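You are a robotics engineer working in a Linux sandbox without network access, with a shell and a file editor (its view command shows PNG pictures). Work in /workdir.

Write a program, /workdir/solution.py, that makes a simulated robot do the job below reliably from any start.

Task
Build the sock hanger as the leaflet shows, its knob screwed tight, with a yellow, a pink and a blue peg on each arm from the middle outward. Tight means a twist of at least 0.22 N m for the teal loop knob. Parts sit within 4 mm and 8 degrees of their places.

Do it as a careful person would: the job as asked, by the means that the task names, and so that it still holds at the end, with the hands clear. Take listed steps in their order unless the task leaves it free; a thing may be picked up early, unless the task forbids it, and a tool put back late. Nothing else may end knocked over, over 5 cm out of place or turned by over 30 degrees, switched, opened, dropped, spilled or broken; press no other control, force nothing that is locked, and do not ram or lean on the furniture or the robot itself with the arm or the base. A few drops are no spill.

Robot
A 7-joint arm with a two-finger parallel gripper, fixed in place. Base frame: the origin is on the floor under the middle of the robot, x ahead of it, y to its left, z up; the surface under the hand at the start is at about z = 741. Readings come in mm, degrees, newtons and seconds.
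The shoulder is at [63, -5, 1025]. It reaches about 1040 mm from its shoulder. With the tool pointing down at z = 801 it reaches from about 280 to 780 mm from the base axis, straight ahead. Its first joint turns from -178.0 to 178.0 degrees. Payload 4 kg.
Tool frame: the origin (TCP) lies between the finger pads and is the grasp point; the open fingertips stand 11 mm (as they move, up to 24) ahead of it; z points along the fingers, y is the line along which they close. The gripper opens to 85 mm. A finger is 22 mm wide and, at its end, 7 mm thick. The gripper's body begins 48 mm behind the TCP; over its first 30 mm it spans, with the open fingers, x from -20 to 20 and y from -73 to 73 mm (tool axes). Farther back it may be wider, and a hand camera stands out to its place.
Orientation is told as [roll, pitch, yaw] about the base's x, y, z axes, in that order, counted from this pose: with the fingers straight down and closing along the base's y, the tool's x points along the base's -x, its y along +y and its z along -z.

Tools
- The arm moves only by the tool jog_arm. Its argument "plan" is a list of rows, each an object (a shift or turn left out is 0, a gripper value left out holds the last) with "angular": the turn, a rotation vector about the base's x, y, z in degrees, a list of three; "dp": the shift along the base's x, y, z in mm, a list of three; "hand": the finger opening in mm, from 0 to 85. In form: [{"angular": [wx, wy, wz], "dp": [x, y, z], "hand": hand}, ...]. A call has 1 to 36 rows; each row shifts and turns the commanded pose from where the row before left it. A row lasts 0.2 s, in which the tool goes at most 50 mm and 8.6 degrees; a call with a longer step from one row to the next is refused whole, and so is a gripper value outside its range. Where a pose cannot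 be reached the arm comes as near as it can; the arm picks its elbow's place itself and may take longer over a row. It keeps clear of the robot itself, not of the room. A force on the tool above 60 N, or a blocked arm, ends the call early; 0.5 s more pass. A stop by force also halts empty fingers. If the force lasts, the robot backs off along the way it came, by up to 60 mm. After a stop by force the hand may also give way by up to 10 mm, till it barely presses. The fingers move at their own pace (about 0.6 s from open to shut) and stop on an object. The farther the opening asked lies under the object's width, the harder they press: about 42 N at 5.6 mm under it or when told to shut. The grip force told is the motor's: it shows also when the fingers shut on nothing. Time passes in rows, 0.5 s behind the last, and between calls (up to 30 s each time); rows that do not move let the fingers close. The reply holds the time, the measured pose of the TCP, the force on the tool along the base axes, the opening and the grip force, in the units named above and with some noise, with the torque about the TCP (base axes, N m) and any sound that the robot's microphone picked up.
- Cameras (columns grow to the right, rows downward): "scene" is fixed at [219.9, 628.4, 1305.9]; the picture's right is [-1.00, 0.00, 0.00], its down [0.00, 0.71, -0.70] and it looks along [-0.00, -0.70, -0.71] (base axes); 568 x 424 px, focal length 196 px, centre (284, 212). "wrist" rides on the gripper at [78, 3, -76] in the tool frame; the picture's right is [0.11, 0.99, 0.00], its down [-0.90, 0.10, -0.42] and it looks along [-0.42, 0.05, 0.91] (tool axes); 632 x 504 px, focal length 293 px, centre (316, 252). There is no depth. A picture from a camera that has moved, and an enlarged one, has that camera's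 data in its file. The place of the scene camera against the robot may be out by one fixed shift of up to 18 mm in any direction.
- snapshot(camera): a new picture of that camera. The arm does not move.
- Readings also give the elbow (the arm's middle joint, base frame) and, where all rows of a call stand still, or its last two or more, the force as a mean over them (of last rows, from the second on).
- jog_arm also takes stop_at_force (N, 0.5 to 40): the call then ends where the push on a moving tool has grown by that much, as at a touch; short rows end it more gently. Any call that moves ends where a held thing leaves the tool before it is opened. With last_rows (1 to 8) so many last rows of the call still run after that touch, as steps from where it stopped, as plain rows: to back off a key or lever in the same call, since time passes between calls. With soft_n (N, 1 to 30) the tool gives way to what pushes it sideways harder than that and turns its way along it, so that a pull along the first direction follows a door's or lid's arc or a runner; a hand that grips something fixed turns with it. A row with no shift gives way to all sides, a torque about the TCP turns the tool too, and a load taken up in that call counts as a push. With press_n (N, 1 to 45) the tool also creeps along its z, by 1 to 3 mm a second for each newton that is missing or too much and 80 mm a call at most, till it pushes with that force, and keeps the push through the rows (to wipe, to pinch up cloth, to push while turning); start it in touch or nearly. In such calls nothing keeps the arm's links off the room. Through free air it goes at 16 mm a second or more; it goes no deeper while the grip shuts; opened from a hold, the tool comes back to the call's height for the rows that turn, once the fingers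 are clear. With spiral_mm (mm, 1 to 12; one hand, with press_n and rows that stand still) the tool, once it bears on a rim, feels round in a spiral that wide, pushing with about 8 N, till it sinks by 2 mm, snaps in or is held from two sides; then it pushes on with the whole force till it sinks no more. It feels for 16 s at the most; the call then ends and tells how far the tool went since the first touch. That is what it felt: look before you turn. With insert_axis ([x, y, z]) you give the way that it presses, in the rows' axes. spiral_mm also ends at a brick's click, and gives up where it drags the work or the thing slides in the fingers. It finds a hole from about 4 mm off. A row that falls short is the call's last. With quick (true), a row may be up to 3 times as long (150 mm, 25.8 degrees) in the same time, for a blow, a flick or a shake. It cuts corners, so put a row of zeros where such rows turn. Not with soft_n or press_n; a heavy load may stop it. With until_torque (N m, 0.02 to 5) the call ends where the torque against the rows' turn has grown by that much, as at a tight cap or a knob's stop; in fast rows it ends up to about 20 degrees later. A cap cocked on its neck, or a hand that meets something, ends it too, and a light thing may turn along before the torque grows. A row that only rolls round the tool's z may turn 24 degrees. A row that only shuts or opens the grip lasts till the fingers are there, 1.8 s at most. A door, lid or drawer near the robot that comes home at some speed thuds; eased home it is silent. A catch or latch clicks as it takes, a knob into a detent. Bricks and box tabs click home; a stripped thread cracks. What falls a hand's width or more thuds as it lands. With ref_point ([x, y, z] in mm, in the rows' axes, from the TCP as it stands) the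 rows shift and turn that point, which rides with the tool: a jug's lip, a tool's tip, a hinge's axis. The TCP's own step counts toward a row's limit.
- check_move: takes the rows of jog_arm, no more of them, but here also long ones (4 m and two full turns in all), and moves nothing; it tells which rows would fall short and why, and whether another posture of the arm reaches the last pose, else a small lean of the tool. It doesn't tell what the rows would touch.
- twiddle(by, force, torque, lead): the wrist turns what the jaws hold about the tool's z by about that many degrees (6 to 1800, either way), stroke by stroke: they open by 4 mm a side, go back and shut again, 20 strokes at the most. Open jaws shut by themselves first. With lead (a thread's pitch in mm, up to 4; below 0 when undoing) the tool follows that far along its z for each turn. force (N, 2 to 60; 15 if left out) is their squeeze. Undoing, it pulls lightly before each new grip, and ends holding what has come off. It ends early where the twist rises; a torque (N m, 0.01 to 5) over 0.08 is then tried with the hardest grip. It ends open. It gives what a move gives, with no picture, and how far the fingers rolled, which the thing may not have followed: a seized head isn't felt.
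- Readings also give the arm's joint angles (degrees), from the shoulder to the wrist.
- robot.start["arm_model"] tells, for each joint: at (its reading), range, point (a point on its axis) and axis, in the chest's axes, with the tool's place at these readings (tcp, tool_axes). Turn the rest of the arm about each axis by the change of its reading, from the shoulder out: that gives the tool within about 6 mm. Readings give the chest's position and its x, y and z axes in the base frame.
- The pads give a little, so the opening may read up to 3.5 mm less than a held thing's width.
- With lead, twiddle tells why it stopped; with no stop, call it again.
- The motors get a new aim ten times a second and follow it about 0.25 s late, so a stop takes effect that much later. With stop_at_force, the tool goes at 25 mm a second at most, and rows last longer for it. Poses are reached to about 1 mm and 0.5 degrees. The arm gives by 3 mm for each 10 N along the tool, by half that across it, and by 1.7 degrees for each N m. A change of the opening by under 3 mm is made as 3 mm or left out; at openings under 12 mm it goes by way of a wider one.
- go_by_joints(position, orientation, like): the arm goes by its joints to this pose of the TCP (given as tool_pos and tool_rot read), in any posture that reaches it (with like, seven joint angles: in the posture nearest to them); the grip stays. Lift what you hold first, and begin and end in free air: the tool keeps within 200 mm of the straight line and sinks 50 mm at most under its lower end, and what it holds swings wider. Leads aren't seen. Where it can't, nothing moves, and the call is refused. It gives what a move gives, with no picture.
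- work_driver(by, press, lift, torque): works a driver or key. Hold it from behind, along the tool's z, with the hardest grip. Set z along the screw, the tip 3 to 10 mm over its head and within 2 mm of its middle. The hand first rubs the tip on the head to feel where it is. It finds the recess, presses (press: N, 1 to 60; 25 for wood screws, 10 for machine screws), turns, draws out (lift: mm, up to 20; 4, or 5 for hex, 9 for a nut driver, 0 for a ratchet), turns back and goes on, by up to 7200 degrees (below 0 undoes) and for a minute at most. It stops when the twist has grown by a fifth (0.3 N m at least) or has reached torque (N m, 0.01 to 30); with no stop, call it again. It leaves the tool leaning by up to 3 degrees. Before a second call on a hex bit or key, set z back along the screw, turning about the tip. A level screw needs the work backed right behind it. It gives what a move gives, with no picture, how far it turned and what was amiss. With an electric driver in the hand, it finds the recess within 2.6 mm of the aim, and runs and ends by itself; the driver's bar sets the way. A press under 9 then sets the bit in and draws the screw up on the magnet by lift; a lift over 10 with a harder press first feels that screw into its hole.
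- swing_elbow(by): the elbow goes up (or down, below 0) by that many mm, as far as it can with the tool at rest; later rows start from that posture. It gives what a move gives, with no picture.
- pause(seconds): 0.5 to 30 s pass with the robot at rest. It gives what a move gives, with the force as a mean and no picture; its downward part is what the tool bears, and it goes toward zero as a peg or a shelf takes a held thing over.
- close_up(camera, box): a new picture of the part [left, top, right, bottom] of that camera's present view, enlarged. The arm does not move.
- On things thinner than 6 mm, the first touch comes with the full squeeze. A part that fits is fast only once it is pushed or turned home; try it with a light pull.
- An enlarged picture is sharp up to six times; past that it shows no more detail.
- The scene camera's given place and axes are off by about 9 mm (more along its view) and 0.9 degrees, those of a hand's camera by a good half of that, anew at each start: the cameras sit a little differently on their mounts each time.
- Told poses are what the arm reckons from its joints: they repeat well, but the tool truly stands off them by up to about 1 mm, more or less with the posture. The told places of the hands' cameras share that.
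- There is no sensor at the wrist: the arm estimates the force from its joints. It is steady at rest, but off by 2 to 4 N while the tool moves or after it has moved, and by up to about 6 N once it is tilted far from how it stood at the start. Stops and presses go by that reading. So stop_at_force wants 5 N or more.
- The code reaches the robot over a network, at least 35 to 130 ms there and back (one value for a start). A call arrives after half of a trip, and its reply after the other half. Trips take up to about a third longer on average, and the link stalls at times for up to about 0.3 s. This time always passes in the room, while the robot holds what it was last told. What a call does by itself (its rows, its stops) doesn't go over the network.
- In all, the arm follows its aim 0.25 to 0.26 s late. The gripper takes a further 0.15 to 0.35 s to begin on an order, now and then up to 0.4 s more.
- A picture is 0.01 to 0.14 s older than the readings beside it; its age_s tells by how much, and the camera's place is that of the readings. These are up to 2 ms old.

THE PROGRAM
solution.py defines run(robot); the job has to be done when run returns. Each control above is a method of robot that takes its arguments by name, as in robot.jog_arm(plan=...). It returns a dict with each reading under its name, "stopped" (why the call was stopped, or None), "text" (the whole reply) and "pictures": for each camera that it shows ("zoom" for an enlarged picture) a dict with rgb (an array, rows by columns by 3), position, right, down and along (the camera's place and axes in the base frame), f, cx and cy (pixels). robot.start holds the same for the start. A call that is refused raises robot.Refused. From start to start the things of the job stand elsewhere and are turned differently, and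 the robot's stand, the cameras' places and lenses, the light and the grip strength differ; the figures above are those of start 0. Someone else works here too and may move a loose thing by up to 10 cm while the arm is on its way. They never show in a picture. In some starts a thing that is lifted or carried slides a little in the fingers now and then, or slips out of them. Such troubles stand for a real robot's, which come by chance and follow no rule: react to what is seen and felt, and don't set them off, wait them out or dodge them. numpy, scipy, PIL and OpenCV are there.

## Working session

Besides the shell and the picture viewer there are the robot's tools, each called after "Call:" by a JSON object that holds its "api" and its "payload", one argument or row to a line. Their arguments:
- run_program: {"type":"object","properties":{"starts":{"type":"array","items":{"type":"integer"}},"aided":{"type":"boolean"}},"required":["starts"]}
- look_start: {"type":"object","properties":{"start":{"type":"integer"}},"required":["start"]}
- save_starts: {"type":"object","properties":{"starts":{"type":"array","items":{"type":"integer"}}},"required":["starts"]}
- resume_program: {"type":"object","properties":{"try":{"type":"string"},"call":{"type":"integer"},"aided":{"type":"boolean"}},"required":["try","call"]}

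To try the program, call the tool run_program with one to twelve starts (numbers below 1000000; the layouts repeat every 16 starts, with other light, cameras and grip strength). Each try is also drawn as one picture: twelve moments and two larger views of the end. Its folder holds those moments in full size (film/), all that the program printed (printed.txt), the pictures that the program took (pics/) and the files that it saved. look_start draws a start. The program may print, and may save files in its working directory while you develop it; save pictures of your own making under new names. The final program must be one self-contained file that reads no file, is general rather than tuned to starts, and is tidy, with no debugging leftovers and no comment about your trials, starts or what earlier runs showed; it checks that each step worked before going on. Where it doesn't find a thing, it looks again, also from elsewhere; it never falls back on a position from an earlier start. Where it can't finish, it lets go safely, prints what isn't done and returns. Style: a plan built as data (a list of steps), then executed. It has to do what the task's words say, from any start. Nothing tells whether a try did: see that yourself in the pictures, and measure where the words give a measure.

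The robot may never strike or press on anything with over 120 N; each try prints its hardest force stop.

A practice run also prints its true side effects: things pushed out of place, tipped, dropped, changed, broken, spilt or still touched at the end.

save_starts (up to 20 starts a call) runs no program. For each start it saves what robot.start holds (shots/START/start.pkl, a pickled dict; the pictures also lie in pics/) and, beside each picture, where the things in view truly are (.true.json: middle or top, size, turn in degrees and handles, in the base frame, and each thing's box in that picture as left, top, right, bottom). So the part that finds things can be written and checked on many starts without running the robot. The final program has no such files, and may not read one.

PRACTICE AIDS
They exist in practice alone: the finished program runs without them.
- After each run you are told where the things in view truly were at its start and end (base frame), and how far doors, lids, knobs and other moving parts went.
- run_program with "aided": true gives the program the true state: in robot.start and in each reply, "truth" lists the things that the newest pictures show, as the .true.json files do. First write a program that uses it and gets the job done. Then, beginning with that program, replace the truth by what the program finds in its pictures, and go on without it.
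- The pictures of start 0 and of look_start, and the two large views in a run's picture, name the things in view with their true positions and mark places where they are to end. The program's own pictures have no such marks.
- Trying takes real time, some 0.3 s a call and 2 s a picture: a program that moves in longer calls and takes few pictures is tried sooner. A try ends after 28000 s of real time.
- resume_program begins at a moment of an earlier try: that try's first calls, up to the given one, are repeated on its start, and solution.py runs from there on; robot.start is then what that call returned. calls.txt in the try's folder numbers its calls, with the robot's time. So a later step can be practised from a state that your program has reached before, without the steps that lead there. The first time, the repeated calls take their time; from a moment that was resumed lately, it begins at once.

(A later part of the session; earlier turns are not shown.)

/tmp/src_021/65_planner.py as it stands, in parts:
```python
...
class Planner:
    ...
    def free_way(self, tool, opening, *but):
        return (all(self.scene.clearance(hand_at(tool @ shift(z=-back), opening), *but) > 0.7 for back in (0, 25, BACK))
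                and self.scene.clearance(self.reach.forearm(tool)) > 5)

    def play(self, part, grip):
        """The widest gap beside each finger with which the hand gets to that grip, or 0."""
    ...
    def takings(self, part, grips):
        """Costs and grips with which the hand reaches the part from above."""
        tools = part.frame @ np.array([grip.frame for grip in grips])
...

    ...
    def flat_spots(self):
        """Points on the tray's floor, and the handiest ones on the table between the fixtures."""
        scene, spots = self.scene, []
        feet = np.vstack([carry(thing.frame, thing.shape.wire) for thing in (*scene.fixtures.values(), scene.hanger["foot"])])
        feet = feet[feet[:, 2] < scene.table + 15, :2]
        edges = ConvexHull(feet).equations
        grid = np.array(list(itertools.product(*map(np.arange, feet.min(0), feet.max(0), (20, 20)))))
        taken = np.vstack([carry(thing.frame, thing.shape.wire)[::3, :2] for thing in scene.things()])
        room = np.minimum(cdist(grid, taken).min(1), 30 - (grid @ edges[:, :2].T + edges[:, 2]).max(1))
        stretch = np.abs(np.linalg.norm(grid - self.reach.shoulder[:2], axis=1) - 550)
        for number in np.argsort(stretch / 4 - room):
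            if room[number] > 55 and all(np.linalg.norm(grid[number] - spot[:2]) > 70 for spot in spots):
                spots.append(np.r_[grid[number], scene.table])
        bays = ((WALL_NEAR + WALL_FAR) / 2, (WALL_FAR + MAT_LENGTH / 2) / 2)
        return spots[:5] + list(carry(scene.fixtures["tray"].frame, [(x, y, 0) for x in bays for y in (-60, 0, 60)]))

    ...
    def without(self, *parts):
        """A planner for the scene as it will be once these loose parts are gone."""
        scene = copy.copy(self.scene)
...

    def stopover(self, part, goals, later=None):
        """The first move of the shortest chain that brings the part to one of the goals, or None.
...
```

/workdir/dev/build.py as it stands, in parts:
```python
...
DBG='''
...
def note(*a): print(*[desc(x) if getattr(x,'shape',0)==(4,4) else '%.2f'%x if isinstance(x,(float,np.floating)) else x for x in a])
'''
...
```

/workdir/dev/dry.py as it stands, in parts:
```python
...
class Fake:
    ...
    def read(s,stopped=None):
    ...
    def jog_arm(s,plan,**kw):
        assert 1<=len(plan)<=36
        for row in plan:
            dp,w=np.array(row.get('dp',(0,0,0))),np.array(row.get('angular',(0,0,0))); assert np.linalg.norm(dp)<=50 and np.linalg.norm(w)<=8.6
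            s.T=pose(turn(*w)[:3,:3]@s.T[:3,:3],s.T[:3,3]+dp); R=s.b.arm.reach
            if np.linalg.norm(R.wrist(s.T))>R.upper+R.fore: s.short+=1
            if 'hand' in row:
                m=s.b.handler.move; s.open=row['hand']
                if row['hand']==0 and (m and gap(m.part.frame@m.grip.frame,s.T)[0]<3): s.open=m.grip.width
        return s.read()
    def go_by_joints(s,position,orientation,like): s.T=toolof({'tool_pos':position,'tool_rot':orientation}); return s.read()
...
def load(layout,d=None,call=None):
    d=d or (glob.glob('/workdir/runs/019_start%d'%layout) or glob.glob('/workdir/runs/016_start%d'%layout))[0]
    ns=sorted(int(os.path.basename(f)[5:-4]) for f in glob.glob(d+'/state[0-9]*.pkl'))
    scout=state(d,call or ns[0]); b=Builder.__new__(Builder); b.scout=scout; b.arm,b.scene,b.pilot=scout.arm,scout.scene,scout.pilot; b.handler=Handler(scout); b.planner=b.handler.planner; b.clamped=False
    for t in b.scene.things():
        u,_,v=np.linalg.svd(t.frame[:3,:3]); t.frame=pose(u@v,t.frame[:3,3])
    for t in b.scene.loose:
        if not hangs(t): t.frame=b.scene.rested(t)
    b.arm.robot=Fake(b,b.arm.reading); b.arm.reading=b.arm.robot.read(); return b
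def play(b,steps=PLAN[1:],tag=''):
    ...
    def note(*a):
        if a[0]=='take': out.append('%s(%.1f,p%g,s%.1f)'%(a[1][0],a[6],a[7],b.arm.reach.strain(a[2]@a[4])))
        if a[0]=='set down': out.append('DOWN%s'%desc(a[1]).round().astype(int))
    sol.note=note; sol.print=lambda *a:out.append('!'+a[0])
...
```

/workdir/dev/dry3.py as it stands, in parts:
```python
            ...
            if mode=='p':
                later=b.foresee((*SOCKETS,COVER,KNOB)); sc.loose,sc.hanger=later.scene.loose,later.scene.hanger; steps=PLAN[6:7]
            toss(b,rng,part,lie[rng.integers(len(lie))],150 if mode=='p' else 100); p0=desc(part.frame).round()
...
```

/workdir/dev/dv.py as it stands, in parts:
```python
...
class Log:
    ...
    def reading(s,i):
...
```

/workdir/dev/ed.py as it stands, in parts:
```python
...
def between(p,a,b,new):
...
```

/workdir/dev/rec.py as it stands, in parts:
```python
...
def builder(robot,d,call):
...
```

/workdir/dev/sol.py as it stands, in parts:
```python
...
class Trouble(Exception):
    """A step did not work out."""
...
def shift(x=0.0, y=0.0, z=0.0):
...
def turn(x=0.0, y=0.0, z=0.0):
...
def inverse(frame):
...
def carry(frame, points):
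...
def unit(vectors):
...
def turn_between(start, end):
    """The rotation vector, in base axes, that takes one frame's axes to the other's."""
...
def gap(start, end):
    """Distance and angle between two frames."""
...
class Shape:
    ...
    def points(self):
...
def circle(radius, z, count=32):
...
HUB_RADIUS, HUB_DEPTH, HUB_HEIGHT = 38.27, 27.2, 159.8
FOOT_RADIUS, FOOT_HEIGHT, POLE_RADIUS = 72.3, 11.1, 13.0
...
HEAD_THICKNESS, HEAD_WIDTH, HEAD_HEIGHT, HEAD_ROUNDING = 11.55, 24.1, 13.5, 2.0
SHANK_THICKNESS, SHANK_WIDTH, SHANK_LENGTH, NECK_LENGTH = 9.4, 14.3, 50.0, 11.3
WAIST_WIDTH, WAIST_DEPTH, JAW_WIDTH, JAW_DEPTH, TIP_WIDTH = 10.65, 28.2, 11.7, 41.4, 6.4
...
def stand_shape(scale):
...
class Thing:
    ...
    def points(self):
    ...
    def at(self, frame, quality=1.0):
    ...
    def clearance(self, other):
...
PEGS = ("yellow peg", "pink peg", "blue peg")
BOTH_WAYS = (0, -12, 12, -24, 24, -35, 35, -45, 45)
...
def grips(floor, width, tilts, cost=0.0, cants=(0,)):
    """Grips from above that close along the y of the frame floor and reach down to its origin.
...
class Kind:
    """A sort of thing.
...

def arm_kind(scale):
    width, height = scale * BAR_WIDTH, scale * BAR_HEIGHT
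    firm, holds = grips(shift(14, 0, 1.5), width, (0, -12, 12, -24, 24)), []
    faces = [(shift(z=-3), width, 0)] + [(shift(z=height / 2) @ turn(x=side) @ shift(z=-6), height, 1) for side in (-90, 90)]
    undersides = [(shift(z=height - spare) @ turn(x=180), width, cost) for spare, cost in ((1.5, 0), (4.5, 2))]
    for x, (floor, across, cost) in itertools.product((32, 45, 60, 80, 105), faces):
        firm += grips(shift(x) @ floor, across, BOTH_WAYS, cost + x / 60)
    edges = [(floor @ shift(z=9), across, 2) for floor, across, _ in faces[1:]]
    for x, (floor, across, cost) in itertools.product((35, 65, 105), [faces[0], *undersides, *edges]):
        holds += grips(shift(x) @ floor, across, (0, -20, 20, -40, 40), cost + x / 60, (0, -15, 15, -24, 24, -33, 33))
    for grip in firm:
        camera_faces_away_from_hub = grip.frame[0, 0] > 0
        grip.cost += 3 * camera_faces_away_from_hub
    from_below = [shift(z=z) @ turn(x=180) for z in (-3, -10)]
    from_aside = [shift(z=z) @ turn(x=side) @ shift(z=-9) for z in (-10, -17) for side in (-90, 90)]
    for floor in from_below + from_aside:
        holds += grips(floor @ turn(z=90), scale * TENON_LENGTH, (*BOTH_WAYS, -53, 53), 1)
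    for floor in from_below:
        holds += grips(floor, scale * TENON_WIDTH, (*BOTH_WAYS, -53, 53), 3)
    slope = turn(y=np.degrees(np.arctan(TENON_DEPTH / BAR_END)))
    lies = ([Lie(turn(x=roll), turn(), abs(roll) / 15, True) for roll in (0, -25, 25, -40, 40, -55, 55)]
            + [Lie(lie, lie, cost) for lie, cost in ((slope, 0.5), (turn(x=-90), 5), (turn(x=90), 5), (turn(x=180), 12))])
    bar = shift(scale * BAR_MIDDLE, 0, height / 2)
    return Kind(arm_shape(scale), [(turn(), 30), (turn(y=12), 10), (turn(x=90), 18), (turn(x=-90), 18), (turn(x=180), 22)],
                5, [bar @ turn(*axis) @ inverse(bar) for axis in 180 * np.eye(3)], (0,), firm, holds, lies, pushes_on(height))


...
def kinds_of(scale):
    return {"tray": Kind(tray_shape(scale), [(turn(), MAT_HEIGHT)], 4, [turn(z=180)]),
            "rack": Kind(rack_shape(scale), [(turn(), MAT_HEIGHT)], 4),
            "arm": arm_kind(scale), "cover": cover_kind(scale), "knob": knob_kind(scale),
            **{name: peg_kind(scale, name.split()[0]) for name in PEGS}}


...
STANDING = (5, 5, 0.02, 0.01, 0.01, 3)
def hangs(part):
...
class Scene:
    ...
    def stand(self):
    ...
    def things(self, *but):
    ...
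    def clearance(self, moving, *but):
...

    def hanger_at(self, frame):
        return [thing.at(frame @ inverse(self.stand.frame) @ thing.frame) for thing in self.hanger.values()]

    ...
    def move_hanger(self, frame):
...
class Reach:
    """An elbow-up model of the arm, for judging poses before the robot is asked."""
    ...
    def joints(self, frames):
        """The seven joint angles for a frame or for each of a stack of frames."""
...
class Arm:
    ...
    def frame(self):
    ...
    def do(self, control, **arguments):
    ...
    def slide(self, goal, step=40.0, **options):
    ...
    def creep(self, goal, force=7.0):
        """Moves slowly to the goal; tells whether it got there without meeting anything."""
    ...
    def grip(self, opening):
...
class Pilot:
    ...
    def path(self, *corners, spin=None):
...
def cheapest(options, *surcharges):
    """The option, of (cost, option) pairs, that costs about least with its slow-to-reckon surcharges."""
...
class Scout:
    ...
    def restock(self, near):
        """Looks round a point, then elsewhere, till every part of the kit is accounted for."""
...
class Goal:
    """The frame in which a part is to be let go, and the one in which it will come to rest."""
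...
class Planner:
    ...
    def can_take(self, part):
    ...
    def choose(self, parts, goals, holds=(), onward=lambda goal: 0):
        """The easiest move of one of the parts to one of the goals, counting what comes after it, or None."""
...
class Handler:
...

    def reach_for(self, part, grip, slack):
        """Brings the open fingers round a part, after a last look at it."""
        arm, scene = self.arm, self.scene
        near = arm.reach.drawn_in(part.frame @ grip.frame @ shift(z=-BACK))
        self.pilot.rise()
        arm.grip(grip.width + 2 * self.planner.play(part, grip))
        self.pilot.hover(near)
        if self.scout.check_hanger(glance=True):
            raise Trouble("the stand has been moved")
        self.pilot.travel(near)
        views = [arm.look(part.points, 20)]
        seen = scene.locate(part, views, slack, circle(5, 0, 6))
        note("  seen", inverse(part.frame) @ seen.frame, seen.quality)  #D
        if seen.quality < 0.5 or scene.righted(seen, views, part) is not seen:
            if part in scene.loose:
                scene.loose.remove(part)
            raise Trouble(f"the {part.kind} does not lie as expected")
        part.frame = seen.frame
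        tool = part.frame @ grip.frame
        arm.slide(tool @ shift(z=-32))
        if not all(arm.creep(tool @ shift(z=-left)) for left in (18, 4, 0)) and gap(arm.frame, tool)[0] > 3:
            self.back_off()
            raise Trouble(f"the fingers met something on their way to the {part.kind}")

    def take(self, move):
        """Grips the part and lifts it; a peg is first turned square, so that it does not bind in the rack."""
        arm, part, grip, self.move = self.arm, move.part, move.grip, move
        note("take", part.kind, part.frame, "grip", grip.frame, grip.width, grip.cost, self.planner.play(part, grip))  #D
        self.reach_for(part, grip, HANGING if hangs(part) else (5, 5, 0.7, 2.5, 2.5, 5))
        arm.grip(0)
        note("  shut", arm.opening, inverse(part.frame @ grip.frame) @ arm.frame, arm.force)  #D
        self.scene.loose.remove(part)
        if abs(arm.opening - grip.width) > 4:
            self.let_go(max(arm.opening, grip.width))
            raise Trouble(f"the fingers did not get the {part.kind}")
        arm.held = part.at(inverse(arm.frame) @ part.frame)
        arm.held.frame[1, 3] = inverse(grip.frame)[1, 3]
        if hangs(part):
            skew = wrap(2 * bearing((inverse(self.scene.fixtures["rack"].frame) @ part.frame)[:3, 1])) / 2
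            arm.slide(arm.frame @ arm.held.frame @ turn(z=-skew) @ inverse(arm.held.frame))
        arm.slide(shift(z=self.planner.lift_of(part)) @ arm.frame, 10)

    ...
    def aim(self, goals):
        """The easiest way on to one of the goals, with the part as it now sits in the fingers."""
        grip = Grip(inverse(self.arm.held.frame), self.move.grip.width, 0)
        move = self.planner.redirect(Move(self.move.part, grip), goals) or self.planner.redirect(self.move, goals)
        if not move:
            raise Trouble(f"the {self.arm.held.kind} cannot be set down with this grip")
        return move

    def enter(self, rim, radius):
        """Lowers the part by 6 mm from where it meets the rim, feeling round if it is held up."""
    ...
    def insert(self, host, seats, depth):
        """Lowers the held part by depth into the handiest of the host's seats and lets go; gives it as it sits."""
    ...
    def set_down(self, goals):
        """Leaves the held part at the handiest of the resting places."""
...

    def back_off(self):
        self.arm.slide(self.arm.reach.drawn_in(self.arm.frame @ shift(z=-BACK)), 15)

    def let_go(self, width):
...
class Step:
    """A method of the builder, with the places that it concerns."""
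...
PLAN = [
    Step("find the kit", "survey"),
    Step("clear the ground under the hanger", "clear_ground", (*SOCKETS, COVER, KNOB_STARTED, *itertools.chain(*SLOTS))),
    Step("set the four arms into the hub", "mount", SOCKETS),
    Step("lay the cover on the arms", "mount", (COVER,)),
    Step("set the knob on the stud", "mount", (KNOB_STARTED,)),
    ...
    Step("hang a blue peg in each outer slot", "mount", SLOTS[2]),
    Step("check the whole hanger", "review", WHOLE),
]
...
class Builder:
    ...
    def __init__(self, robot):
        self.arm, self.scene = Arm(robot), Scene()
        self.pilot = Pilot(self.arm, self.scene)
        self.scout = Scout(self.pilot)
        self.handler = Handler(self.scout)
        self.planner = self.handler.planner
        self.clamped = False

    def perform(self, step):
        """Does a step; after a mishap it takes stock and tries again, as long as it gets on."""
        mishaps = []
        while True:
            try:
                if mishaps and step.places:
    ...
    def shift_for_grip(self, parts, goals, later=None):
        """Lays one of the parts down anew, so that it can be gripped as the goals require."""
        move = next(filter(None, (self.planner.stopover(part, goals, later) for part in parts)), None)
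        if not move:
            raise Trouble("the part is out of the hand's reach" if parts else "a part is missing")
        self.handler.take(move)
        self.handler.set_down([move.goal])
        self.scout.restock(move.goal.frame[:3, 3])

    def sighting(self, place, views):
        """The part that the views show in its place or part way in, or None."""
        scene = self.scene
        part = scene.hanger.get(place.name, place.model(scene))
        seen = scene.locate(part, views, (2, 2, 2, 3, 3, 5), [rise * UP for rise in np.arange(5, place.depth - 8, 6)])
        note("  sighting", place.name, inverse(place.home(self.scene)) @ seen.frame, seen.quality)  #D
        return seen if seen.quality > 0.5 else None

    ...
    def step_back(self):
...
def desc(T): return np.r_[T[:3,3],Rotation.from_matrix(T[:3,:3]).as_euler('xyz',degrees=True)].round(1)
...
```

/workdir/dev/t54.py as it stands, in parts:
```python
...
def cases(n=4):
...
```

View /tmp/m_p2.png

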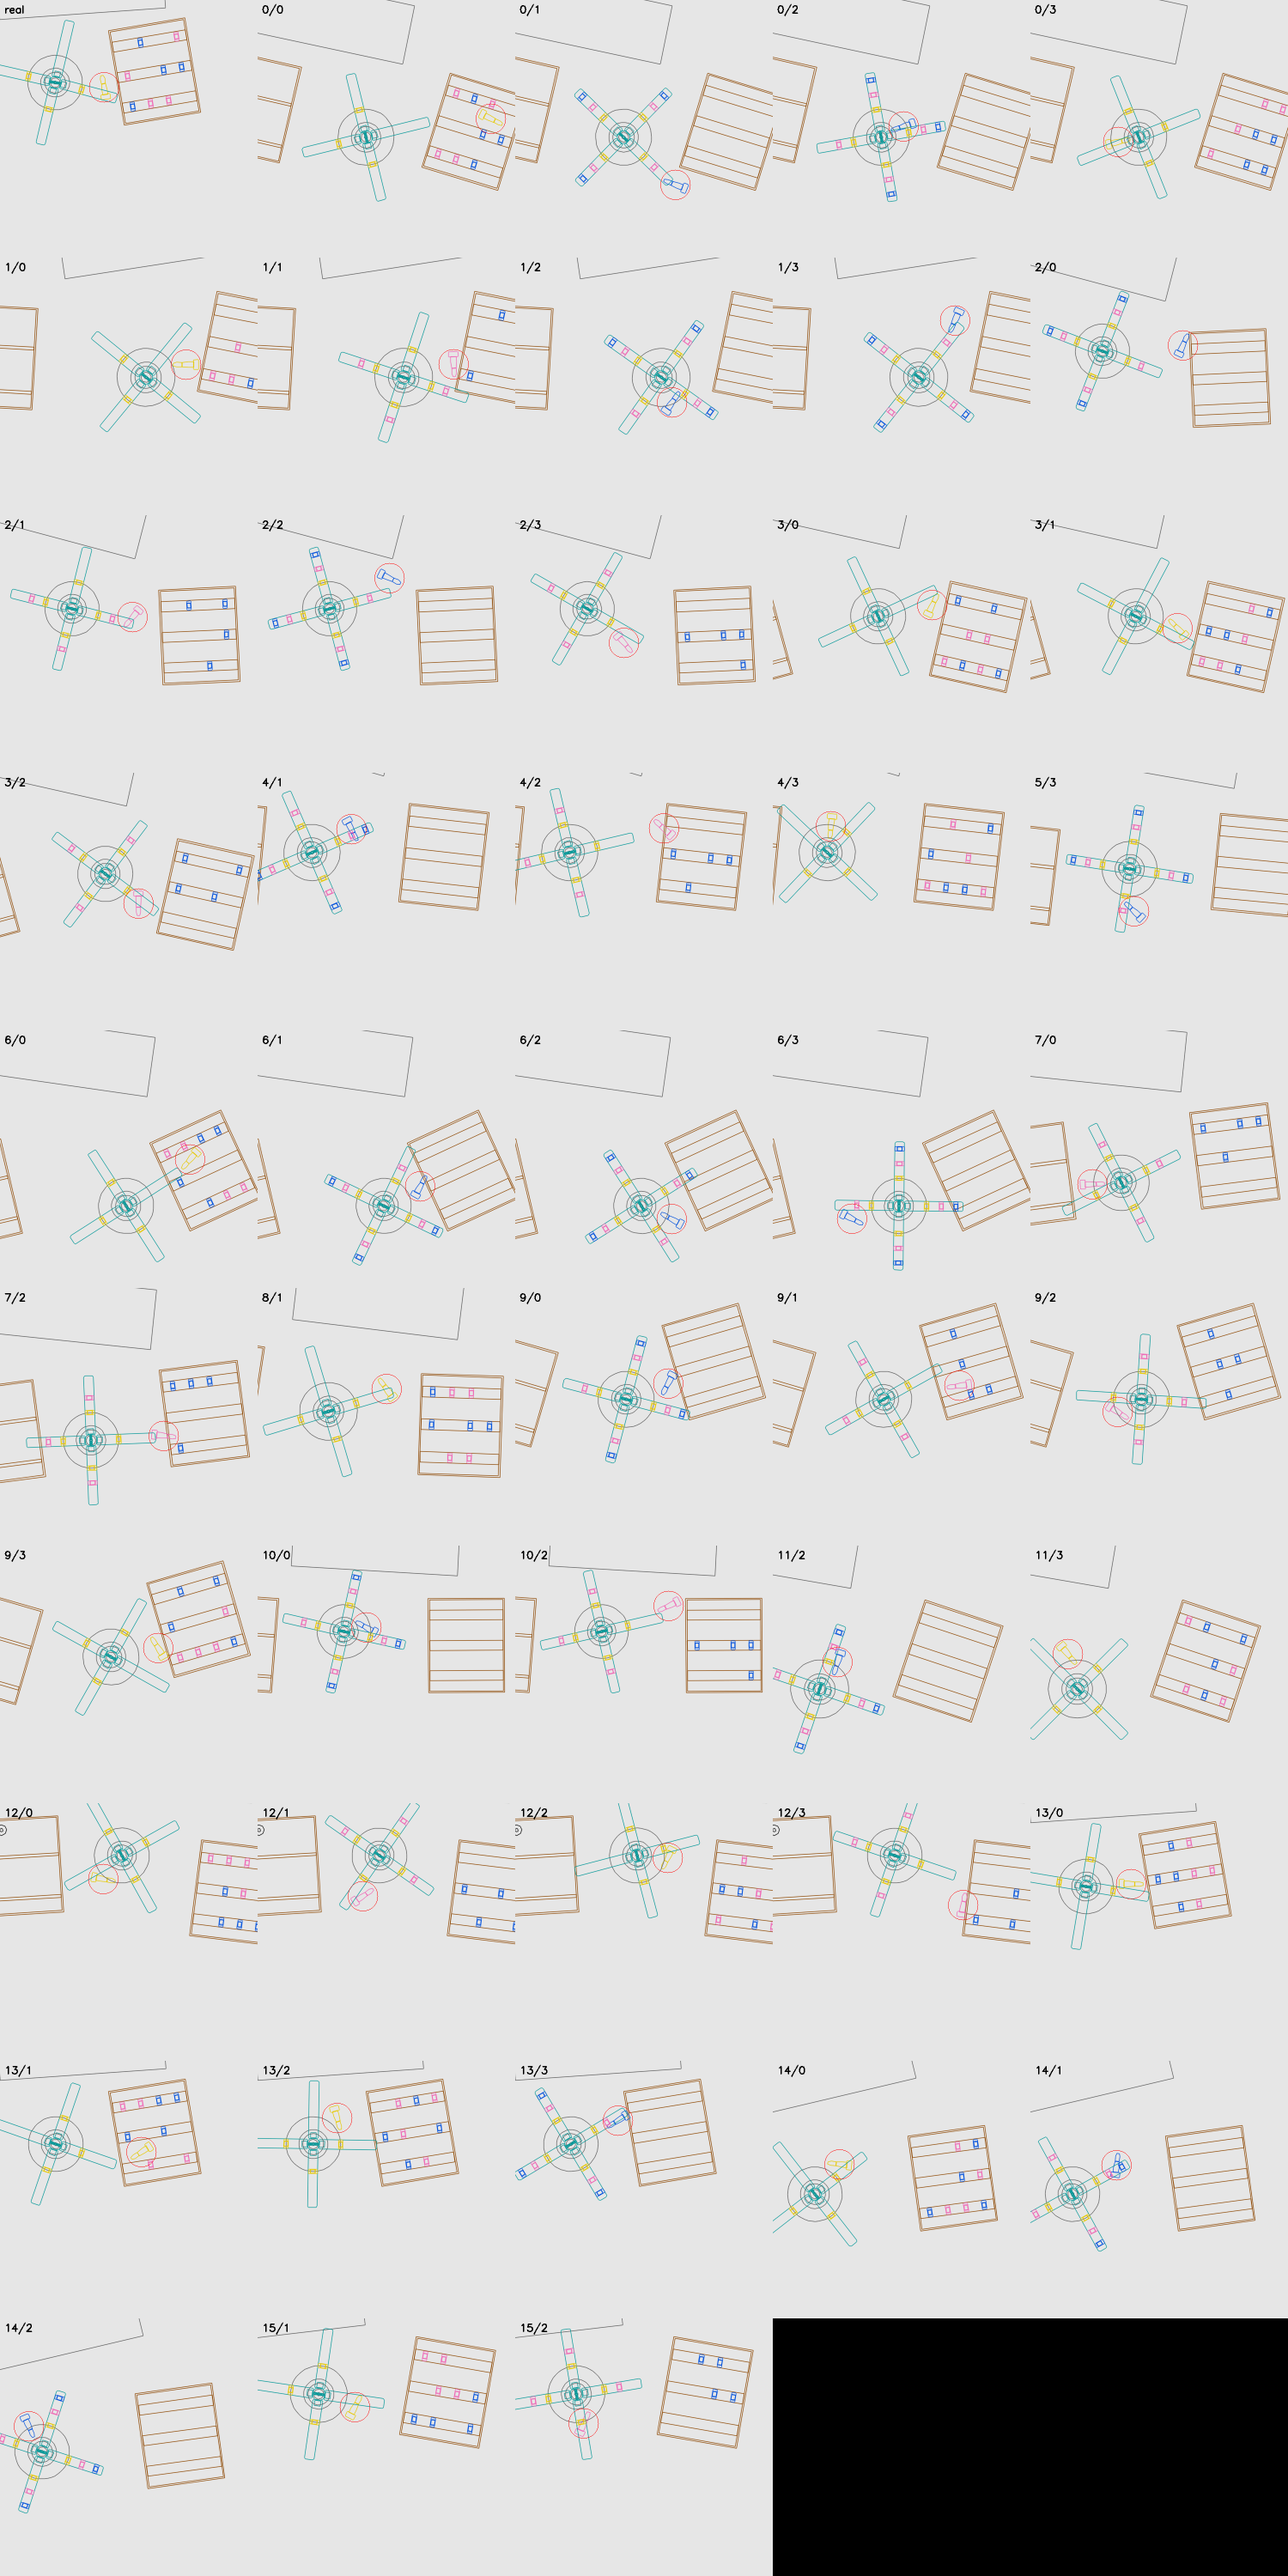

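```bash
cd /workdir && cat > dev/t55.py <<'E'
from t54 import *
def strain(self,frames):
    bend, twist, flex, roll = np.moveaxis(self.joints(frames), -1, 0)[3:]
    return np.where((flex<30)&(bend>16)&(bend<140),3,old(self,frames))
old=Reach.strain
def rich(sc):
    s=sc.scale; H=[]
    for floor in (turn(z=spin)@shift(4)@inverse(turn(y=90)) for spin in (0,180)):
        for yaw in (0,-20,20,-40,40): H+=grips(shift(z=-s*WAIST_DEPTH)@floor@turn(z=yaw),s*JAW_WIDTH+22*abs(np.tan(np.radians(yaw))),(*BOTH_WAYS,-53,53),5)
        for yaw in (-20,20): H+=grips(shift(z=s*(HEAD_HEIGHT-SHANK_LENGTH)/2)@floor@turn(z=90+yaw),s*(HEAD_HEIGHT+SHANK_LENGTH),(*BOTH_WAYS,-53,53),6)
    return H
R=[]
for i,(tag,b,p) in enumerate(cases()):
    if i%2!=int(sys.argv[1]): continue
    sc=b.scene; f=sc.stand.frame; ok=lambda:b.planner.can_take(p)
    def moved(fs):
        for g in fs:
            sc.move_hanger(g); r=all(t.clearance(sc.hanger['foot'])>0 for t in sc.things(*sc.hanger.values())) and ok(); sc.move_hanger(f)
            if r: return True
        return False
    r=[]
    for level in (0,1,2):
        Reach.strain=strain if level==2 else old
        if level==1: sc.kinds[p.kind].holds+=rich(sc)
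        a=ok(); c=a or moved(f@turn(z=y) for y in (-28,28,-14,14)); d=c or moved([f@turn(z=45)]); e=a or moved(shift(*o)@f for o in circle(150,0,8))
        r+=[a,c,d,e]
    R.append(r); print(tag,*map(int,r),flush=True)
E
(timeout 570 python3 dev/t55.py 0 > /tmp/a.txt & timeout 570 python3 dev/t55.py 1 > /tmp/b.txt; wait); head -1 /tmp/a.txt; cat /tmp/a.txt /tmp/b.txt | awk '{for(i=2;i<=NF;i++)s[i]+=$i}END{for(i=2;i<=13;i++)printf s[i]" ";print "of",NR}'; grep -h "0$" /tmp/a.txt /tmp/b.txt | cut -d' ' -f1 | tr '\n' ' '
```

```text
real 0 0 1 1 0 0 1 1 0 0 1 1
15 41 45 58 22 50 52 61 23 50 52 61 of 65
9/1 13/1 0/0 6/0 
```

```bash
cd /workdir && cat > dev/t55.py <<'E'
from t54 import *
def rich(sc):
    s=sc.scale; H=[]
    for floor in (turn(z=spin)@shift(4)@inverse(turn(y=90)) for spin in (0,180)):
        for yaw in (0,-20,20,-40,40): H+=grips(shift(z=-s*WAIST_DEPTH)@floor@turn(z=yaw),s*JAW_WIDTH+22*abs(np.tan(np.radians(yaw))),(*BOTH_WAYS,-53,53),5)
        for yaw in (-20,20): H+=grips(shift(z=s*(HEAD_HEIGHT-SHANK_LENGTH)/2)@floor@turn(z=90+yaw),s*(HEAD_HEIGHT+SHANK_LENGTH),(*BOTH_WAYS,-53,53),6)
    return H
for i,(tag,b,p) in enumerate(cases()):
    if i%2!=int(sys.argv[1]): continue
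    sc=b.scene; f=sc.stand.frame; ok=lambda:b.planner.can_take(p); f0=p.frame
    feet = np.vstack([carry(thing.frame, thing.shape.wire) for thing in (*sc.fixtures.values(), sc.hanger["foot"])]); feet = feet[feet[:, 2] < sc.table + 15, :2]; edges = ConvexHull(feet).equations
    rides=np.linalg.norm((p.middle-sc.stand.middle)[:2])<75
    def moved(fs):
        for g in fs:
            sc.move_hanger(g); p.frame=g@inverse(f)@f0 if rides else f0
            r=(edges[:,:2]@g[:2,3]+edges[:,2]).max()<-55 and all(t.clearance(h)>5 for t in sc.fixtures.values() for h in sc.hanger.values()) and p.clearance(sc.hanger['foot'])>0 and ok(); sc.move_hanger(f); p.frame=f0
            if r: return True
        return False
    r=[rides]
    for level in (0,1):
        if level==1: sc.kinds[p.kind].holds+=rich(sc)
        a=ok(); c=a or moved(f@turn(z=y) for y in (-30,30,-15,15,45)); away=unit((sc.stand.middle-p.middle)*(1,1,0))
        e=c or moved(shift(*carry(turn(z=s),d*away))@f@turn(z=y) for d in (50,100) for s in (0,-40,40,-80,80) for y in (0,30,-30))
        r+=[a,c,e]
    print(tag,*map(int,r),flush=True)
E
(timeout 570 python3 dev/t55.py 0 > /tmp/a.txt & timeout 570 python3 dev/t55.py 1 > /tmp/b.txt; wait); head -1 /tmp/a.txt; cat /tmp/a.txt /tmp/b.txt | awk '{for(i=2;i<=NF;i++)s[i]+=$i}END{for(i=2;i<=8;i++)printf s[i]" ";print "of",NR}'; grep -h "0$" /tmp/a.txt /tmp/b.txt | cut -d' ' -f1,2 | tr '\n' ';'; cat dev/x_res.py; sed -n '/^def save_state/,$p' dev/rec.py
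```

```text
real 0 0 1 1 0 1 1
10 15 44 53 22 49 57 of 65
0/3 1;9/1 0;13/1 0;0/0 0;0/2 1;6/0 0;9/2 1;10/0 1;RES=('013_start0',225,4)
def run(robot):
    scout=restore(robot,*RES[:2]); b=Builder.__new__(Builder); b.scout=scout; b.arm,b.scene,b.pilot=scout.arm,scout.scene,scout.pilot; b.handler=Handler(scout); b.planner=b.handler.planner
    for t in b.scene.things():
        u,_,v=np.linalg.svd(t.frame[:3,:3]); t.frame[:3,:3]=u@v
    for step in PLAN[RES[2]:]: b.perform(step)
    b.stand_clear()
def save_state(scout,tag=''):
    import pickle
    arm,scene,pilot=scout.arm,scout.scene,scout.pilot
    pickle.dump((arm.fix,arm.balance,scene.scale,scene.table,[[(k,t.kind,t.frame) for k,t in d] for d in (scene.fixtures.items(),enumerate(scene.loose),scene.hanger.items())],arm.held and (arm.held.kind,arm.held.frame)),open('state%d.pkl'%(len(REC.log)-1),'wb')); note('SAVED',tag)
def restore(robot,d,call):
    import pickle
    d='/workdir/runs/'+d; first=pickle.load(open(d+'/log.pkl','rb'))[0][2]
    r=robot.pause(seconds=.5); robot.start={**first,**r,'arm_model':first['arm_model']}; robot.log[0]=('start',{},robot.start)
    arm=Arm(robot); sc=Scene(); pilot=Pilot(arm,sc); scout=Scout(pilot)
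    arm.fix,arm.balance,s,sc.table,(fx,lo,bu),held=pickle.load(open(d+'/state%d.pkl'%call,'rb')); sc.scale=s; sc.kinds=kinds_of(s)
    def mk(k,f): return Thing(k,stand_shape(s) if k=='stand' else foot_shape(s) if k=='foot' else post_shape(s) if k=='post' else leaflet_shape() if k=='leaflet' else sc.kinds[k].shape,f)
    sc.fixtures={n:mk(k,f) for n,k,f in fx}; sc.loose=[mk(k,f) for n,k,f in lo]; sc.hanger={n:mk(k,f) for n,k,f in bu}
    arm.held=held and mk(*held)
    return scout
def builder(robot,d,call):
    scout=restore(robot,d,call); b=Builder.__new__(Builder); b.scout=scout; b.arm,b.scene,b.pilot=scout.arm,scout.scene,scout.pilot; b.handler=Handler(scout); b.planner=b.handler.planner; b.clamped='knob' in b.scene.hanger
    return b
def truth(*names):
    for t in REC.truth or ():
        if any(n in t['name'] for n in names): note('   TRUTH',{k:v for k,v in t.items() if k not in('box','boxes')})
```

```bash
cd /workdir && cat > dev/x_lift.py <<'E'
def run(robot):
    b=builder(robot,'021_start29',475); arm,sc=b.arm,b.scene; knob=sc.hanger['knob']
    new=shift(-40)@sc.stand.frame@turn(z=28); way=new@inverse(sc.stand.frame)
    move=b.planner.choose([knob],[Goal(way@knob.frame)]); note(move.grip.frame)
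    b.handler.reach_for(knob,move.grip,(1,1,1,.01,.01,10)); arm.grip(0); start=arm.frame
    def rep(tag): note(tag,arm.frame,arm.force,arm.reading['wrist_torque'],arm.opening,arm.reading['grasp_force'],[(t['centre'],t['yaw'],t['tilt']) for t in REC.truth if 'stand' in t['name']])
    rep('shut')
    for k in range(5): arm.slide(shift(z=2.5)@arm.frame); rep('up')
    arm.slide(way@arm.frame,10); rep('moved')
    arm.do('pause',seconds=10); rep('waited')
    for w in (29,30.5): arm.grip(w); rep('looser')
    arm.grip(0)
    for k in range(5): arm.slide(shift(z=-2.5)@arm.frame); rep('down')
    sc.move_hanger(new); b.handler.let_go(move.grip.width); rep('free'); b.step_back()
    b.perform(PLAN[6])
E
python3 dev/build.py dev dev/x_lift.py
```

```text
(no output)
```

Call:
{"api": "resume_program", "payload": {
  "try": "021_start29",
  "call": 475,
  "aided": true
}}

```text
start 29: the program ran to its end; ended at 1120 s after 83 calls; force stops 0; side effects: none; picture: runs/022_start29/film.png
truly, at the start (base frame, mm): sock hanger stand middle [618.0, 322.0, 844.0], turned -145.0 degrees; teal hanger arm middle [500.0, 687.0, 779.0], turned 7.0 degrees; teal hanger arm middle [512.0, 647.0, 779.0], turned 9.0 degrees; teal hanger arm middle [512.0, 583.0, 779.0], turned 7.0 degrees; teal hanger arm middle [525.0, 525.0, 779.0], turned 20.0 degrees; white hub cover middle [645.0, 673.0, 770.0], turned 26.0 degrees; teal loop knob middle [668.0, 579.0, 780.0], turned 6.0 degrees; yellow hanging peg middle [731.0, 56.0, 797.0], turned 99.0 degrees; yellow hanging peg middle [580.0, -16.0, 797.0], turned 99.0 degrees; yellow hanging peg middle [644.0, 90.0, 797.0], turned 99.0 degrees; yellow hanging peg middle [715.0, 149.0, 797.0], turned -74.0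 degrees; pink hanging peg middle [565.0, 77.0, 797.0], turned 108.0 degrees; pink hanging peg middle [738.0, 10.0, 797.0], turned 95.0 degrees; pink hanging peg middle [573.0, 30.0, 797.0], turned 99.0 degrees; pink hanging peg middle [636.0, 136.0, 797.0], turned -73.0 degrees; blue hanging peg middle [659.0, -3.0, 797.0], turned -77.0 degrees
truly, at the end (base frame, mm): sock hanger stand middle [577.0, 325.0, 844.0], turned -120.0 degrees; teal hanger arm middle [599.0, 239.0, 900.0], turned -76.0 degrees; teal hanger arm middle [662.0, 348.0, 900.0], turned 16.0 degrees; teal hanger arm middle [552.0, 410.0, 900.0], turned 106.0 degrees; teal hanger arm middle [491.0, 301.0, 900.0], turned -165.0 degrees; white hub cover middle [577.0, 324.0, 921.0], turned -73.0 degrees; teal loop knob middle [577.0, 325.0, 947.0], turned -71.0 degrees; yellow hanging peg middle [509.0, 306.0, 899.0], turned 16.0 degrees; yellow hanging peg middle [558.0, 393.0, 899.0], turned -74.0 degrees; yellow hanging peg middle [594.0, 257.0, 899.0], turned 104.0 degrees; yellow hanging peg middle [608.0, 197.0, 754.0], turned -170.0 degrees; pink hanging peg middle [565.0, 77.0, 797.0], turned 108.0 degrees; pink hanging peg middle [738.0, 10.0, 797.0], turned 95.0 degrees; pink hanging peg middle [573.0, 30.0, 797.0], turned 99.0 degrees; pink hanging peg middle [636.0, 136.0, 797.0], turned -73.0 degrees; blue hanging peg middle [659.0, -3.0, 797.0], turned -77.0 degrees
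CRASH
```

```bash
cd /workdir && cut -c1-220 runs/022_start29/out.txt | head -26; tail -3 runs/022_start29/out.txt
```

```text
[2] [ -2.5   0.   28.8 180.   12.  180. ]
[7]   hanger [ 0.2  0.2 -0.   0.   0.  -0.1] 0.96
[9]   seen [-0.2  0.3  0.9  0.  -0.   0.9] 0.90
[14] shut [618.7 321.1 954.6 179.6  11.7 -98.2] [0.67 0.7  1.57] [-0.08, 0.04, 0.04] 31.50 31.30 [([619.0, 324.0, 844.0], -149.0, 0)]
[15] up [618.7 321.2 954.6 179.6  11.7 -98.3] [ 0.86  0.73 -1.51] [0.0, 0.21, 0.06] 31.50 30.40 [([619.0, 324.0, 844.0], -149.0, 0)]
[16] up [618.8 321.2 954.6 179.5  11.6 -98.3] [ 0.73  0.42 -8.9 ] [-0.02, 0.05, 0.04] 31.50 30.60 [([619.0, 324.0, 844.0], -149.0, 0)]
[17] up [618.8 321.6 954.8 179.4  11.5 -98.3] [ -0.71  -0.09 -11.83] [0.07, -0.11, 0.0] 31.50 31.10 [([619.0, 324.0, 844.0], -149.0, 0)]
[18] up [618.6 321.1 957.3 179.5  11.5 -98.3] [  0.11   0.52 -15.15] [0.11, 0.07, -0.08] 31.50 31.20 [([619.0, 324.0, 847.0], -149.0, 0)]
[19] up [618.7 321.4 967.  179.4  11.5 -98.3] [  0.34   0.07 -13.96] [0.17, 0.06, -0.12] 31.50 30.80 [([619.0, 324.0, 856.0], -149.0, 0)]
[20] moved [580.4 321.2 967.4 179.4  11.9 -70.6] [ -0.18   0.87 -14.64] [-0.01, -0.02, -0.09] 31.50 30.60 [([579.0, 325.0, 857.0], -121.0, 0)]
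[21] waited [580.4 321.2 967.6 179.4  11.9 -70.6] [ -0.52  -0.49 -13.98] [-0.01, -0.08, -0.06] 31.50 30.80 [([579.0, 325.0, 857.0], -121.0, 1)]
[22] looser [580.5 321.3 967.5 179.6  11.8 -70.5] [  0.21  -0.13 -14.5 ] [0.14, -0.13, 0.04] 31.50 18.80 [([579.0, 325.0, 857.0], -121.0, 1)]
[23] looser [580.1 320.8 968.9 179.9  11.9 -70.3] [-0.57  0.1  -1.6 ] [0.08, -0.07, -0.07] 30.40 0.50 [([576.0, 325.0, 844.0], -121.0, 0)]
[25] down [578.9 318.9 971.8 179.7  11.9 -70.5] [-6.83 -5.18 11.26] [-0.03, 0.11, -0.02] 5.20 28.70 [([577.0, 325.0, 844.0], -120.0, 0)]
[26] down [578.5 318.5 971.6 180.   11.9 -70.4] [-6.98 -4.88 14.01] [0.05, -0.01, -0.09] 5.20 29.00 [([577.0, 325.0, 844.0], -120.0, 0)]
[27] down [578.6 318.6 971.6 180.   11.9 -70.4] [-7.89 -6.4  16.99] [-0.04, 0.0, -0.09] 5.20 29.20 [([577.0, 325.0, 844.0], -120.0, 0)]
[28] down [ 578.6  318.6  971.6 -179.9   11.9  -70.4] [-8.92 -7.06 21.  ] [-0.06, 0.01, -0.06] 5.20 29.10 [([577.0, 325.0, 844.0], -120.0, 0)]
[29] down [ 578.6  318.7  971.6 -179.8   11.8  -70.4] [-9.65 -7.48 23.7 ] [-0.06, 0.07, -0.09] 5.20 29.30 [([577.0, 325.0, 844.0], -120.0, 0)]
[31] free [ 584.3  310.  1008.4  180.    11.8  -70.5] [-0.08  0.25  0.38] [-0.01, 0.03, 0.0] 42.00 0.10 [([577.0, 325.0, 844.0], -120.0, 0)]
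[34]   hanger [ 1.5  2.7 -0.   0.   0.   1.1] 0.96
[34] SAVED yellow peg
[34] Trying again to hang a yellow peg in each inner slot, as the part is out of the hand's reach.
[36]   hanger [-0. -0. -0.  0.  0. -0.] 0.96
[43] SAVED yellow peg
[43] Trying again to hang a yellow peg in each inner slot, as the part is out of the hand's reach.
[46]   hanger [ 0.4  0.3 -0.   0.   0.   0. ] 0.95
    raise Trouble("the part is out of the hand's reach" if parts else "a part is missing")
<run_path>.Trouble: the part is out of the hand's reach
```

```bash
cd /workdir && python3 - <<'E'
import sys; sys.path.insert(0,'dev'); from ed import *
sub(15,'''def arm_kind(scale):''','''def stand_kind(scale):
    return Kind(stand_shape(scale), [], 90, grips=[
        grip for spin in (45, 135) for grip in grips(turn(z=spin) @ shift(z=-16), 2 * scale * HUB_RADIUS, (0, -12, 12))])


def arm_kind(scale):''')
sub(15,'''            "arm": arm_kind(scale), "cover"''','''            "stand": stand_kind(scale), "arm": arm_kind(scale), "cover"''')
sub(30,'''    def hanger_at(self, frame):''','''    def indoors(self, points):
        """How far the points lie within the part of the table that the fixtures and the stand span."""
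        feet = np.vstack([carry(thing.frame, thing.shape.wire) for thing in (*self.fixtures.values(), self.hanger["foot"])])
        edges = ConvexHull(feet[feet[:, 2] < self.table + 15, :2]).equations
        return -(points[..., :2] @ edges[:, :2].T + edges[:, 2]).max(-1)

    def hanger_at(self, frame):'''.replace('indoors','inland'))
between(65,'''        feet = np.vstack([carry(thing.frame, thing.shape.wire) for thing in (*scene.fixtures''','''        stretch =''','''        taken = np.vstack([carry(thing.frame, thing.shape.wire)[::3, :2] for thing in scene.things()])
        grid = np.array(list(itertools.product(*map(np.arange, taken.min(0), taken.max(0), (20, 20)))))
        room = np.minimum(cdist(grid, taken).min(1), 30 + scene.inland(grid))
''')
s=open('src/65_planner.py').read()
s+='''
    def carrying(self, handle, site):
        """The grip on that part of the hanger by which it can be carried to the site, or None."""
        def room(share):
            frame = shift(*share * (site - here)[:3, 3]) @ here @ turn(z=share * turn_between(here, site)[2])
            return min(other.clearance(thing) for thing in scene.hanger_at(frame) for other in others)

        scene, here = self.scene, self.scene.stand.frame
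        others = scene.things(*scene.hanger.values(), *scene.on_foot())
        if min(map(room, np.linspace(0.2, 1, 5))) < min(8, room(0) - 0.5):
            return None
        options = [(cost + self.reach.strain(site @ inverse(here) @ handle.frame @ grip.frame), grip)
                   for cost, grip in self.takings(handle, scene.kinds[handle.kind].grips) if grip.frame[2, 2] < -0.9]
        return cheapest(options, lambda grip: 0 if self.free_way(handle.frame @ grip.frame, 85, handle) else np.inf)

    def sidestep(self, handle, parts, goals):
        """A site near by for the hanger, with which one of the parts can be brought to its goal, or None."""
        scene, here = self.scene, self.scene.stand.frame
        for offset, yaw in itertools.product([np.zeros(3), *circle(45, 0, 8), *circle(90, 0, 12)], (0, -20, 20, -40, 40)):
            site = shift(*offset) @ here @ turn(z=yaw)
            if scene.inland(site[:3, 3]) > 45 and self.carrying(handle, site):
                way, later = site @ inverse(here), self.without(*scene.on_foot())
                later.scene.hanger = dict(zip(scene.hanger, scene.hanger_at(site)))
                aims = [Goal(way @ goal.frame) for goal in goals]
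                freed = filter(later.can_take, (part.at(way @ part.frame) if part in scene.on_foot() else part for part in parts))
                if any(later.choose([part], aims) or later.stopover(part, aims) for part in freed):
                    return site
        return None
'''
open('src/65_planner.py','w').write(s)
sub(30,'''    def hanger_at(self, frame):''','''    def on_foot(self):
        return [part for part in self.loose if np.linalg.norm((part.middle - self.stand.middle)[:2]) < self.scale * FOOT_RADIUS]

    def hanger_at(self, frame):''')
sub(70,'''        arm.grip(grip.width + 2 * self.planner.play(part, grip))''','''        arm.grip(grip.width + 2 * play)''')
sub(70,'''def reach_for(self, part, grip, slack):''','''def reach_for(self, part, grip, slack, play=10):''')
sub(70,'''HANGING if hangs(part) else (5, 5, 0.7, 2.5, 2.5, 5))''','''HANGING if hangs(part) else (5, 5, 0.7, 2.5, 2.5, 5), self.planner.play(part, grip))''')
sub(70,'''    def back_off(self):''','''    def carry_hanger(self, handle, site):
        """Lifts the hanger a little by one of its parts and sets it down at the site."""
        arm, scene, grip = self.arm, self.scene, self.planner.carrying(handle, site)
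        if not grip:
            raise Trouble("the hanger cannot be carried")
        note("carry hanger", inverse(scene.stand.frame) @ site)  #D
        self.reach_for(handle, grip, STANDING)
        arm.grip(0)
        start = arm.frame
        if abs(arm.opening - grip.width) < 4:
            arm.slide(shift(z=15) @ start, 3)
            arm.slide(site @ inverse(scene.stand.frame) @ arm.frame, 8)
            arm.creep(shift(z=(start - arm.frame)[2, 3] - 2) @ arm.frame)
            scene.move_hanger(site)
        self.let_go(grip.width)

    def back_off(self):''')
sub(80,'''        self.clamped = False
''','''        self.clamped = False
        self.left_sites = []

    @property
    def handle(self):
        return self.scene.hanger["knob" if self.clamped else "stand"]
''')
sub(80,'''            if not move:
                self.shift_for_grip(parts, goals)
                continue
''','''            if not move:
                if parts and (self.shift_for_grip(parts, goals) or self.make_room(parts, goals)):
                    continue
                raise Trouble(f"the {name} is out of the hand's reach" if parts else f"one {name} is missing")
''')
between(80,'''        if not move:
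            raise Trouble("the part is out''','''    def sighting''','''        if move:
            self.handler.take(move)
            self.handler.set_down([move.goal])
            self.scout.restock(move.goal.frame[:3, 3])
        return bool(move)

    def make_room(self, parts, goals):
        """Sets the hanger a little aside, if that lets the hand get at one of the parts."""
        site = self.planner.sidestep(self.handle, parts, goals)
        if site is not None:
            left = self.scene.stand.frame
            self.handler.carry_hanger(self.handle, site)
            self.left_sites.append(left)
            self.step_back()
            self.scout.restock(parts[0].middle)
        return site is not None

    def put_back(self):
        while self.left_sites:
            self.handler.carry_hanger(self.handle, self.left_sites[-1])
            self.left_sites.pop()
            self.step_back()

''')
sub(80,"Lays one of the parts down anew, so that it can be gripped as the goals require.","Lays one of the parts down anew, if it can then be gripped as the goals require.")
sub(80,'''    Step("check the whole''','''    Step("leave the hanger where it stood", "put_back"),
    Step("check the whole''')
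s=open('dev/dry.py').read()
s=s.replace("gap(m.part.frame@m.grip.frame,s.T)[0]<3): s.open=m.grip.width","gap(m.part.frame@m.grip.frame,s.T)[0]<3): s.open=m.grip.width\n                elif row['hand']==0 and np.linalg.norm((s.T-s.b.scene.stand.frame)[:2,3])<15: s.open=s.b.scene.kinds[s.b.scene.hanger.get('knob',s.b.scene.stand).kind].grips[0].width")
s=s.replace("b.clamped=False","b.clamped=False; b.left_sites=[]").replace("        if a[0]=='set down'","        if a[0]=='carry hanger': out.append('CARRY%s'%desc(a[1])[[0,1,5]].round().astype(int))\n        if a[0]=='set down'")
open('dev/dry.py','w').write(s)
sub('dev/rec.py',"b.clamped='knob' in b.scene.hanger","b.clamped='knob' in b.scene.hanger; b.left_sites=[]")
sub('dev/dry3.py',"steps=PLAN[6:7]","steps=PLAN[6:7]; b.clamped=True")
E
cat > dev/t56.py <<'E'
from t54 import *
for i,(tag,b,p) in enumerate(cases(int(sys.argv[2]))):
    if i%2==int(sys.argv[1]):
        b.clamped=True; play(b,[PLAN[6+PEGS.index(p.kind)],PLAN[9]],tag)
E
(timeout 570 python3 dev/t56.py 0 2 > /tmp/a.txt & timeout 570 python3 dev/t56.py 1 2 > /tmp/b.txt; wait; sh dev/show.sh 170)
```

```text
real FAIL there is no clear way for the hand 32s short 0 CARRY[ 0 0 -40] y(6.0,p10,s0.0) DOWN[544 538 765 53 90 0] ! there is no clear way for the hand. DOWN[544 538 765 
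0/1 ok 20s short 0 CARRY[ 0 0 -20] b(6.0,p10,s0.6) DOWN[617 98 746 43 90 0] b(4.1,p10,s0.0) DOWN[ 550 -187 807 0 0 73] CARRY[ 0 0 20]
1/1 FAIL the pink peg is out of the hand's reach 50s short 0 ! the pink peg is out of the hand's reach. ! the pink peg is out of the hand's reach. ! the pink peg is out o
2/1 ok 5s short 0 CARRY[ 0 0 -20] p(4.1,p10,s0.0) DOWN[523 -73 807 0 0 93] CARRY[ 0 0 20]
3/1 ok 21s short 0 CARRY[ 21 -40 -40] y(5.0,p10,s0.1) DOWN[ 436 301 753 -135 90 0] y(2.6,p10,s0.1) CARRY[-42 17 40]
4/1 ok 56s short 3 CARRY[ 0 0 -20] b(7.0,p10,s0.9) DOWN[507 393 756 125 90 0] b(6.0,p10,s0.0) DOWN[ 519 189 756 -175 90 0] b(4.1,p10,s0.4) DOWN[525 -79 818 0 0 84] CARRY[
5/1 ok 15s short 0 y(5.1,p10,s0.5) DOWN[552 438 766 36 90 0] y(11.6,p2.5,s0.5) DOWN[ 588 -185 816 0 0 85]
6/1 ok 31s short 0 CARRY[41 19 0] b(6.0,p3.5,s0.1) DOWN[570 233 736 77 90 0] b(2.6,p10,s0.0) CARRY[-41 -19 0]
7/1 ok 9s short 0 y(5.6,p10,s0.0) DOWN[542 462 755 52 90 0] y(2.6,p10,s0.0)
8/1 ok 44s short 0 CARRY[ 0 0 -20] y(5.1,p10,s0.0) DOWN[447 393 755 68 90 0] y(4.0,p10,s0.0) DOWN[627 133 755 68 90 0] y(2.6,p10,s0.0) CARRY[ 0 0 20]
9/1 FAIL the pink peg is out of the hand's reach 75s short 0 ! the pink peg is out of the hand's reach. ! the pink peg is out of the hand's reach. ! the pink peg is out o
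10/1 ok 10s short 0 b(4.1,p10,s0.1) DOWN[ 530 464 756 -176 90 0] b(4.3,p10,s0.0) DOWN[497 -97 805 0 0 90]
11/1 ok 3s short 0 y(10.0,p10,s0.0) DOWN[ 622 10 809 0 0 -108]
12/1 ok 3s short 0 CARRY[ 0 0 -20] p(2.6,p10,s0.0) CARRY[ 0 0 20]
13/1 FAIL the yellow peg is out of the hand's reach 117s short 0 ! the yellow peg is out of the hand's reach. ! the yellow peg is out of the hand's reach. ! the yellow pe
14/1 ok 13s short 0 CARRY[ 0 0 -20] b(4.6,p10,s0.0) DOWN[666 222 746 -86 90 0] b(4.3,p10,s0.2) DOWN[533 -23 806 0 0 98] CARRY[ 0 0 20]
15/1 ok 14s short 0 CARRY[ 0 0 40] y(6.1,p10,s0.0) DOWN[ 488 347 745 -117 90 0] y(2.6,p10,s0.0) CARRY[ 0 0 -40]
0/0 FAIL the yellow peg is out of the hand's reach 87s short 0 ! the yellow peg is out of the hand's reach. ! the yellow peg is out of the hand's reach. ! the yellow peg 
1/0 ok 25s short 0 CARRY[45 -4 0] y(5.0,p10,s0.0) DOWN[ 519 286 753 -147 90 0] y(2.6,p10,s0.1) CARRY[-45 4 0]
2/0 ok 8s short 0 CARRY[ 0 0 -20] b(4.1,p3.5,s0.2) DOWN[ 556 447 748 -176 90 0] b(2.6,p10,s0.2) CARRY[ 0 0 20]
3/0 ok 23s short 0 CARRY[ 0 0 40] y(6.0,p10,s0.0) DOWN[ 512 353 753 -165 90 0] y(2.6,p10,s0.3) CARRY[ 0 0 -40]
4/0 ok 1s short 0 y(4.1,p10,s0.0)
5/0 ok 31s short 0 p(6.0,p10,s0.0) DOWN[ 715 56 756 -174 90 0] p(4.3,p10,s0.7) DOWN[ 592 -137 816 0 0 85]
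6/0 FAIL the yellow peg is out of the hand's reach 71s short 0 ! the yellow peg is out of the hand's reach. ! the yellow peg is out of the hand's reach. ! the yellow peg 
7/0 ok 4s short 0 CARRY[ 0 0 20] p(3.0,p10,s0.1) CARRY[ 0 0 -20]
8/0 ok 7s short 0 p(6.0,p10,s0.0) DOWN[ 424 413 755 -172 90 0] p(2.6,p10,s0.3)
9/0 ok 14s short 0 CARRY[ 39 -23 -20] b(5.1,p10,s0.0) DOWN[ 510 445 748 -164 90 0] b(10.0,p10,s0.0) CARRY[-44 8 20]
10/0 FAIL the blue peg is out of the hand's reach 155s short 0 ! the blue peg is out of the hand's reach. ! the blue peg is out of the hand's reach. ! the blue peg is out
11/0 ok 3s short 0 CARRY[ 0 0 20] p(4.0,p10,s0.3) CARRY[ 0 0 -20]
12/0 ok 15s short 0 CARRY[ 0 0 -20] y(6.6,p10,s0.5) DOWN[633 393 768 82 0 -27] y(2.6,p5,s0.5) CARRY[ 0 0 20]
13/0 ok 14s short 0 CARRY[ 0 0 -20] y(5.0,p10,s0.0) DOWN[546 436 755 143 90 0] y(6.0,p10,s0.0) DOWN[ 517 558 765 -157 90 0] y(4.3,p5,s0.0) CARRY[ 0 0 20]
14/0 ok 17s short 0 CARRY[ 0 0 -20] y(6.3,p10,s0.0) DOWN[634 197 746 154 90 0] y(4.0,p10,s0.0) DOWN[709 87 746 94 90 0] y(2.6,p10,s0.0) CARRY[ 0 0 20]
15/0 ok 3s short 0 b(4.0,p5,s0.2) DOWN[547 -84 807 0 0 80]
```

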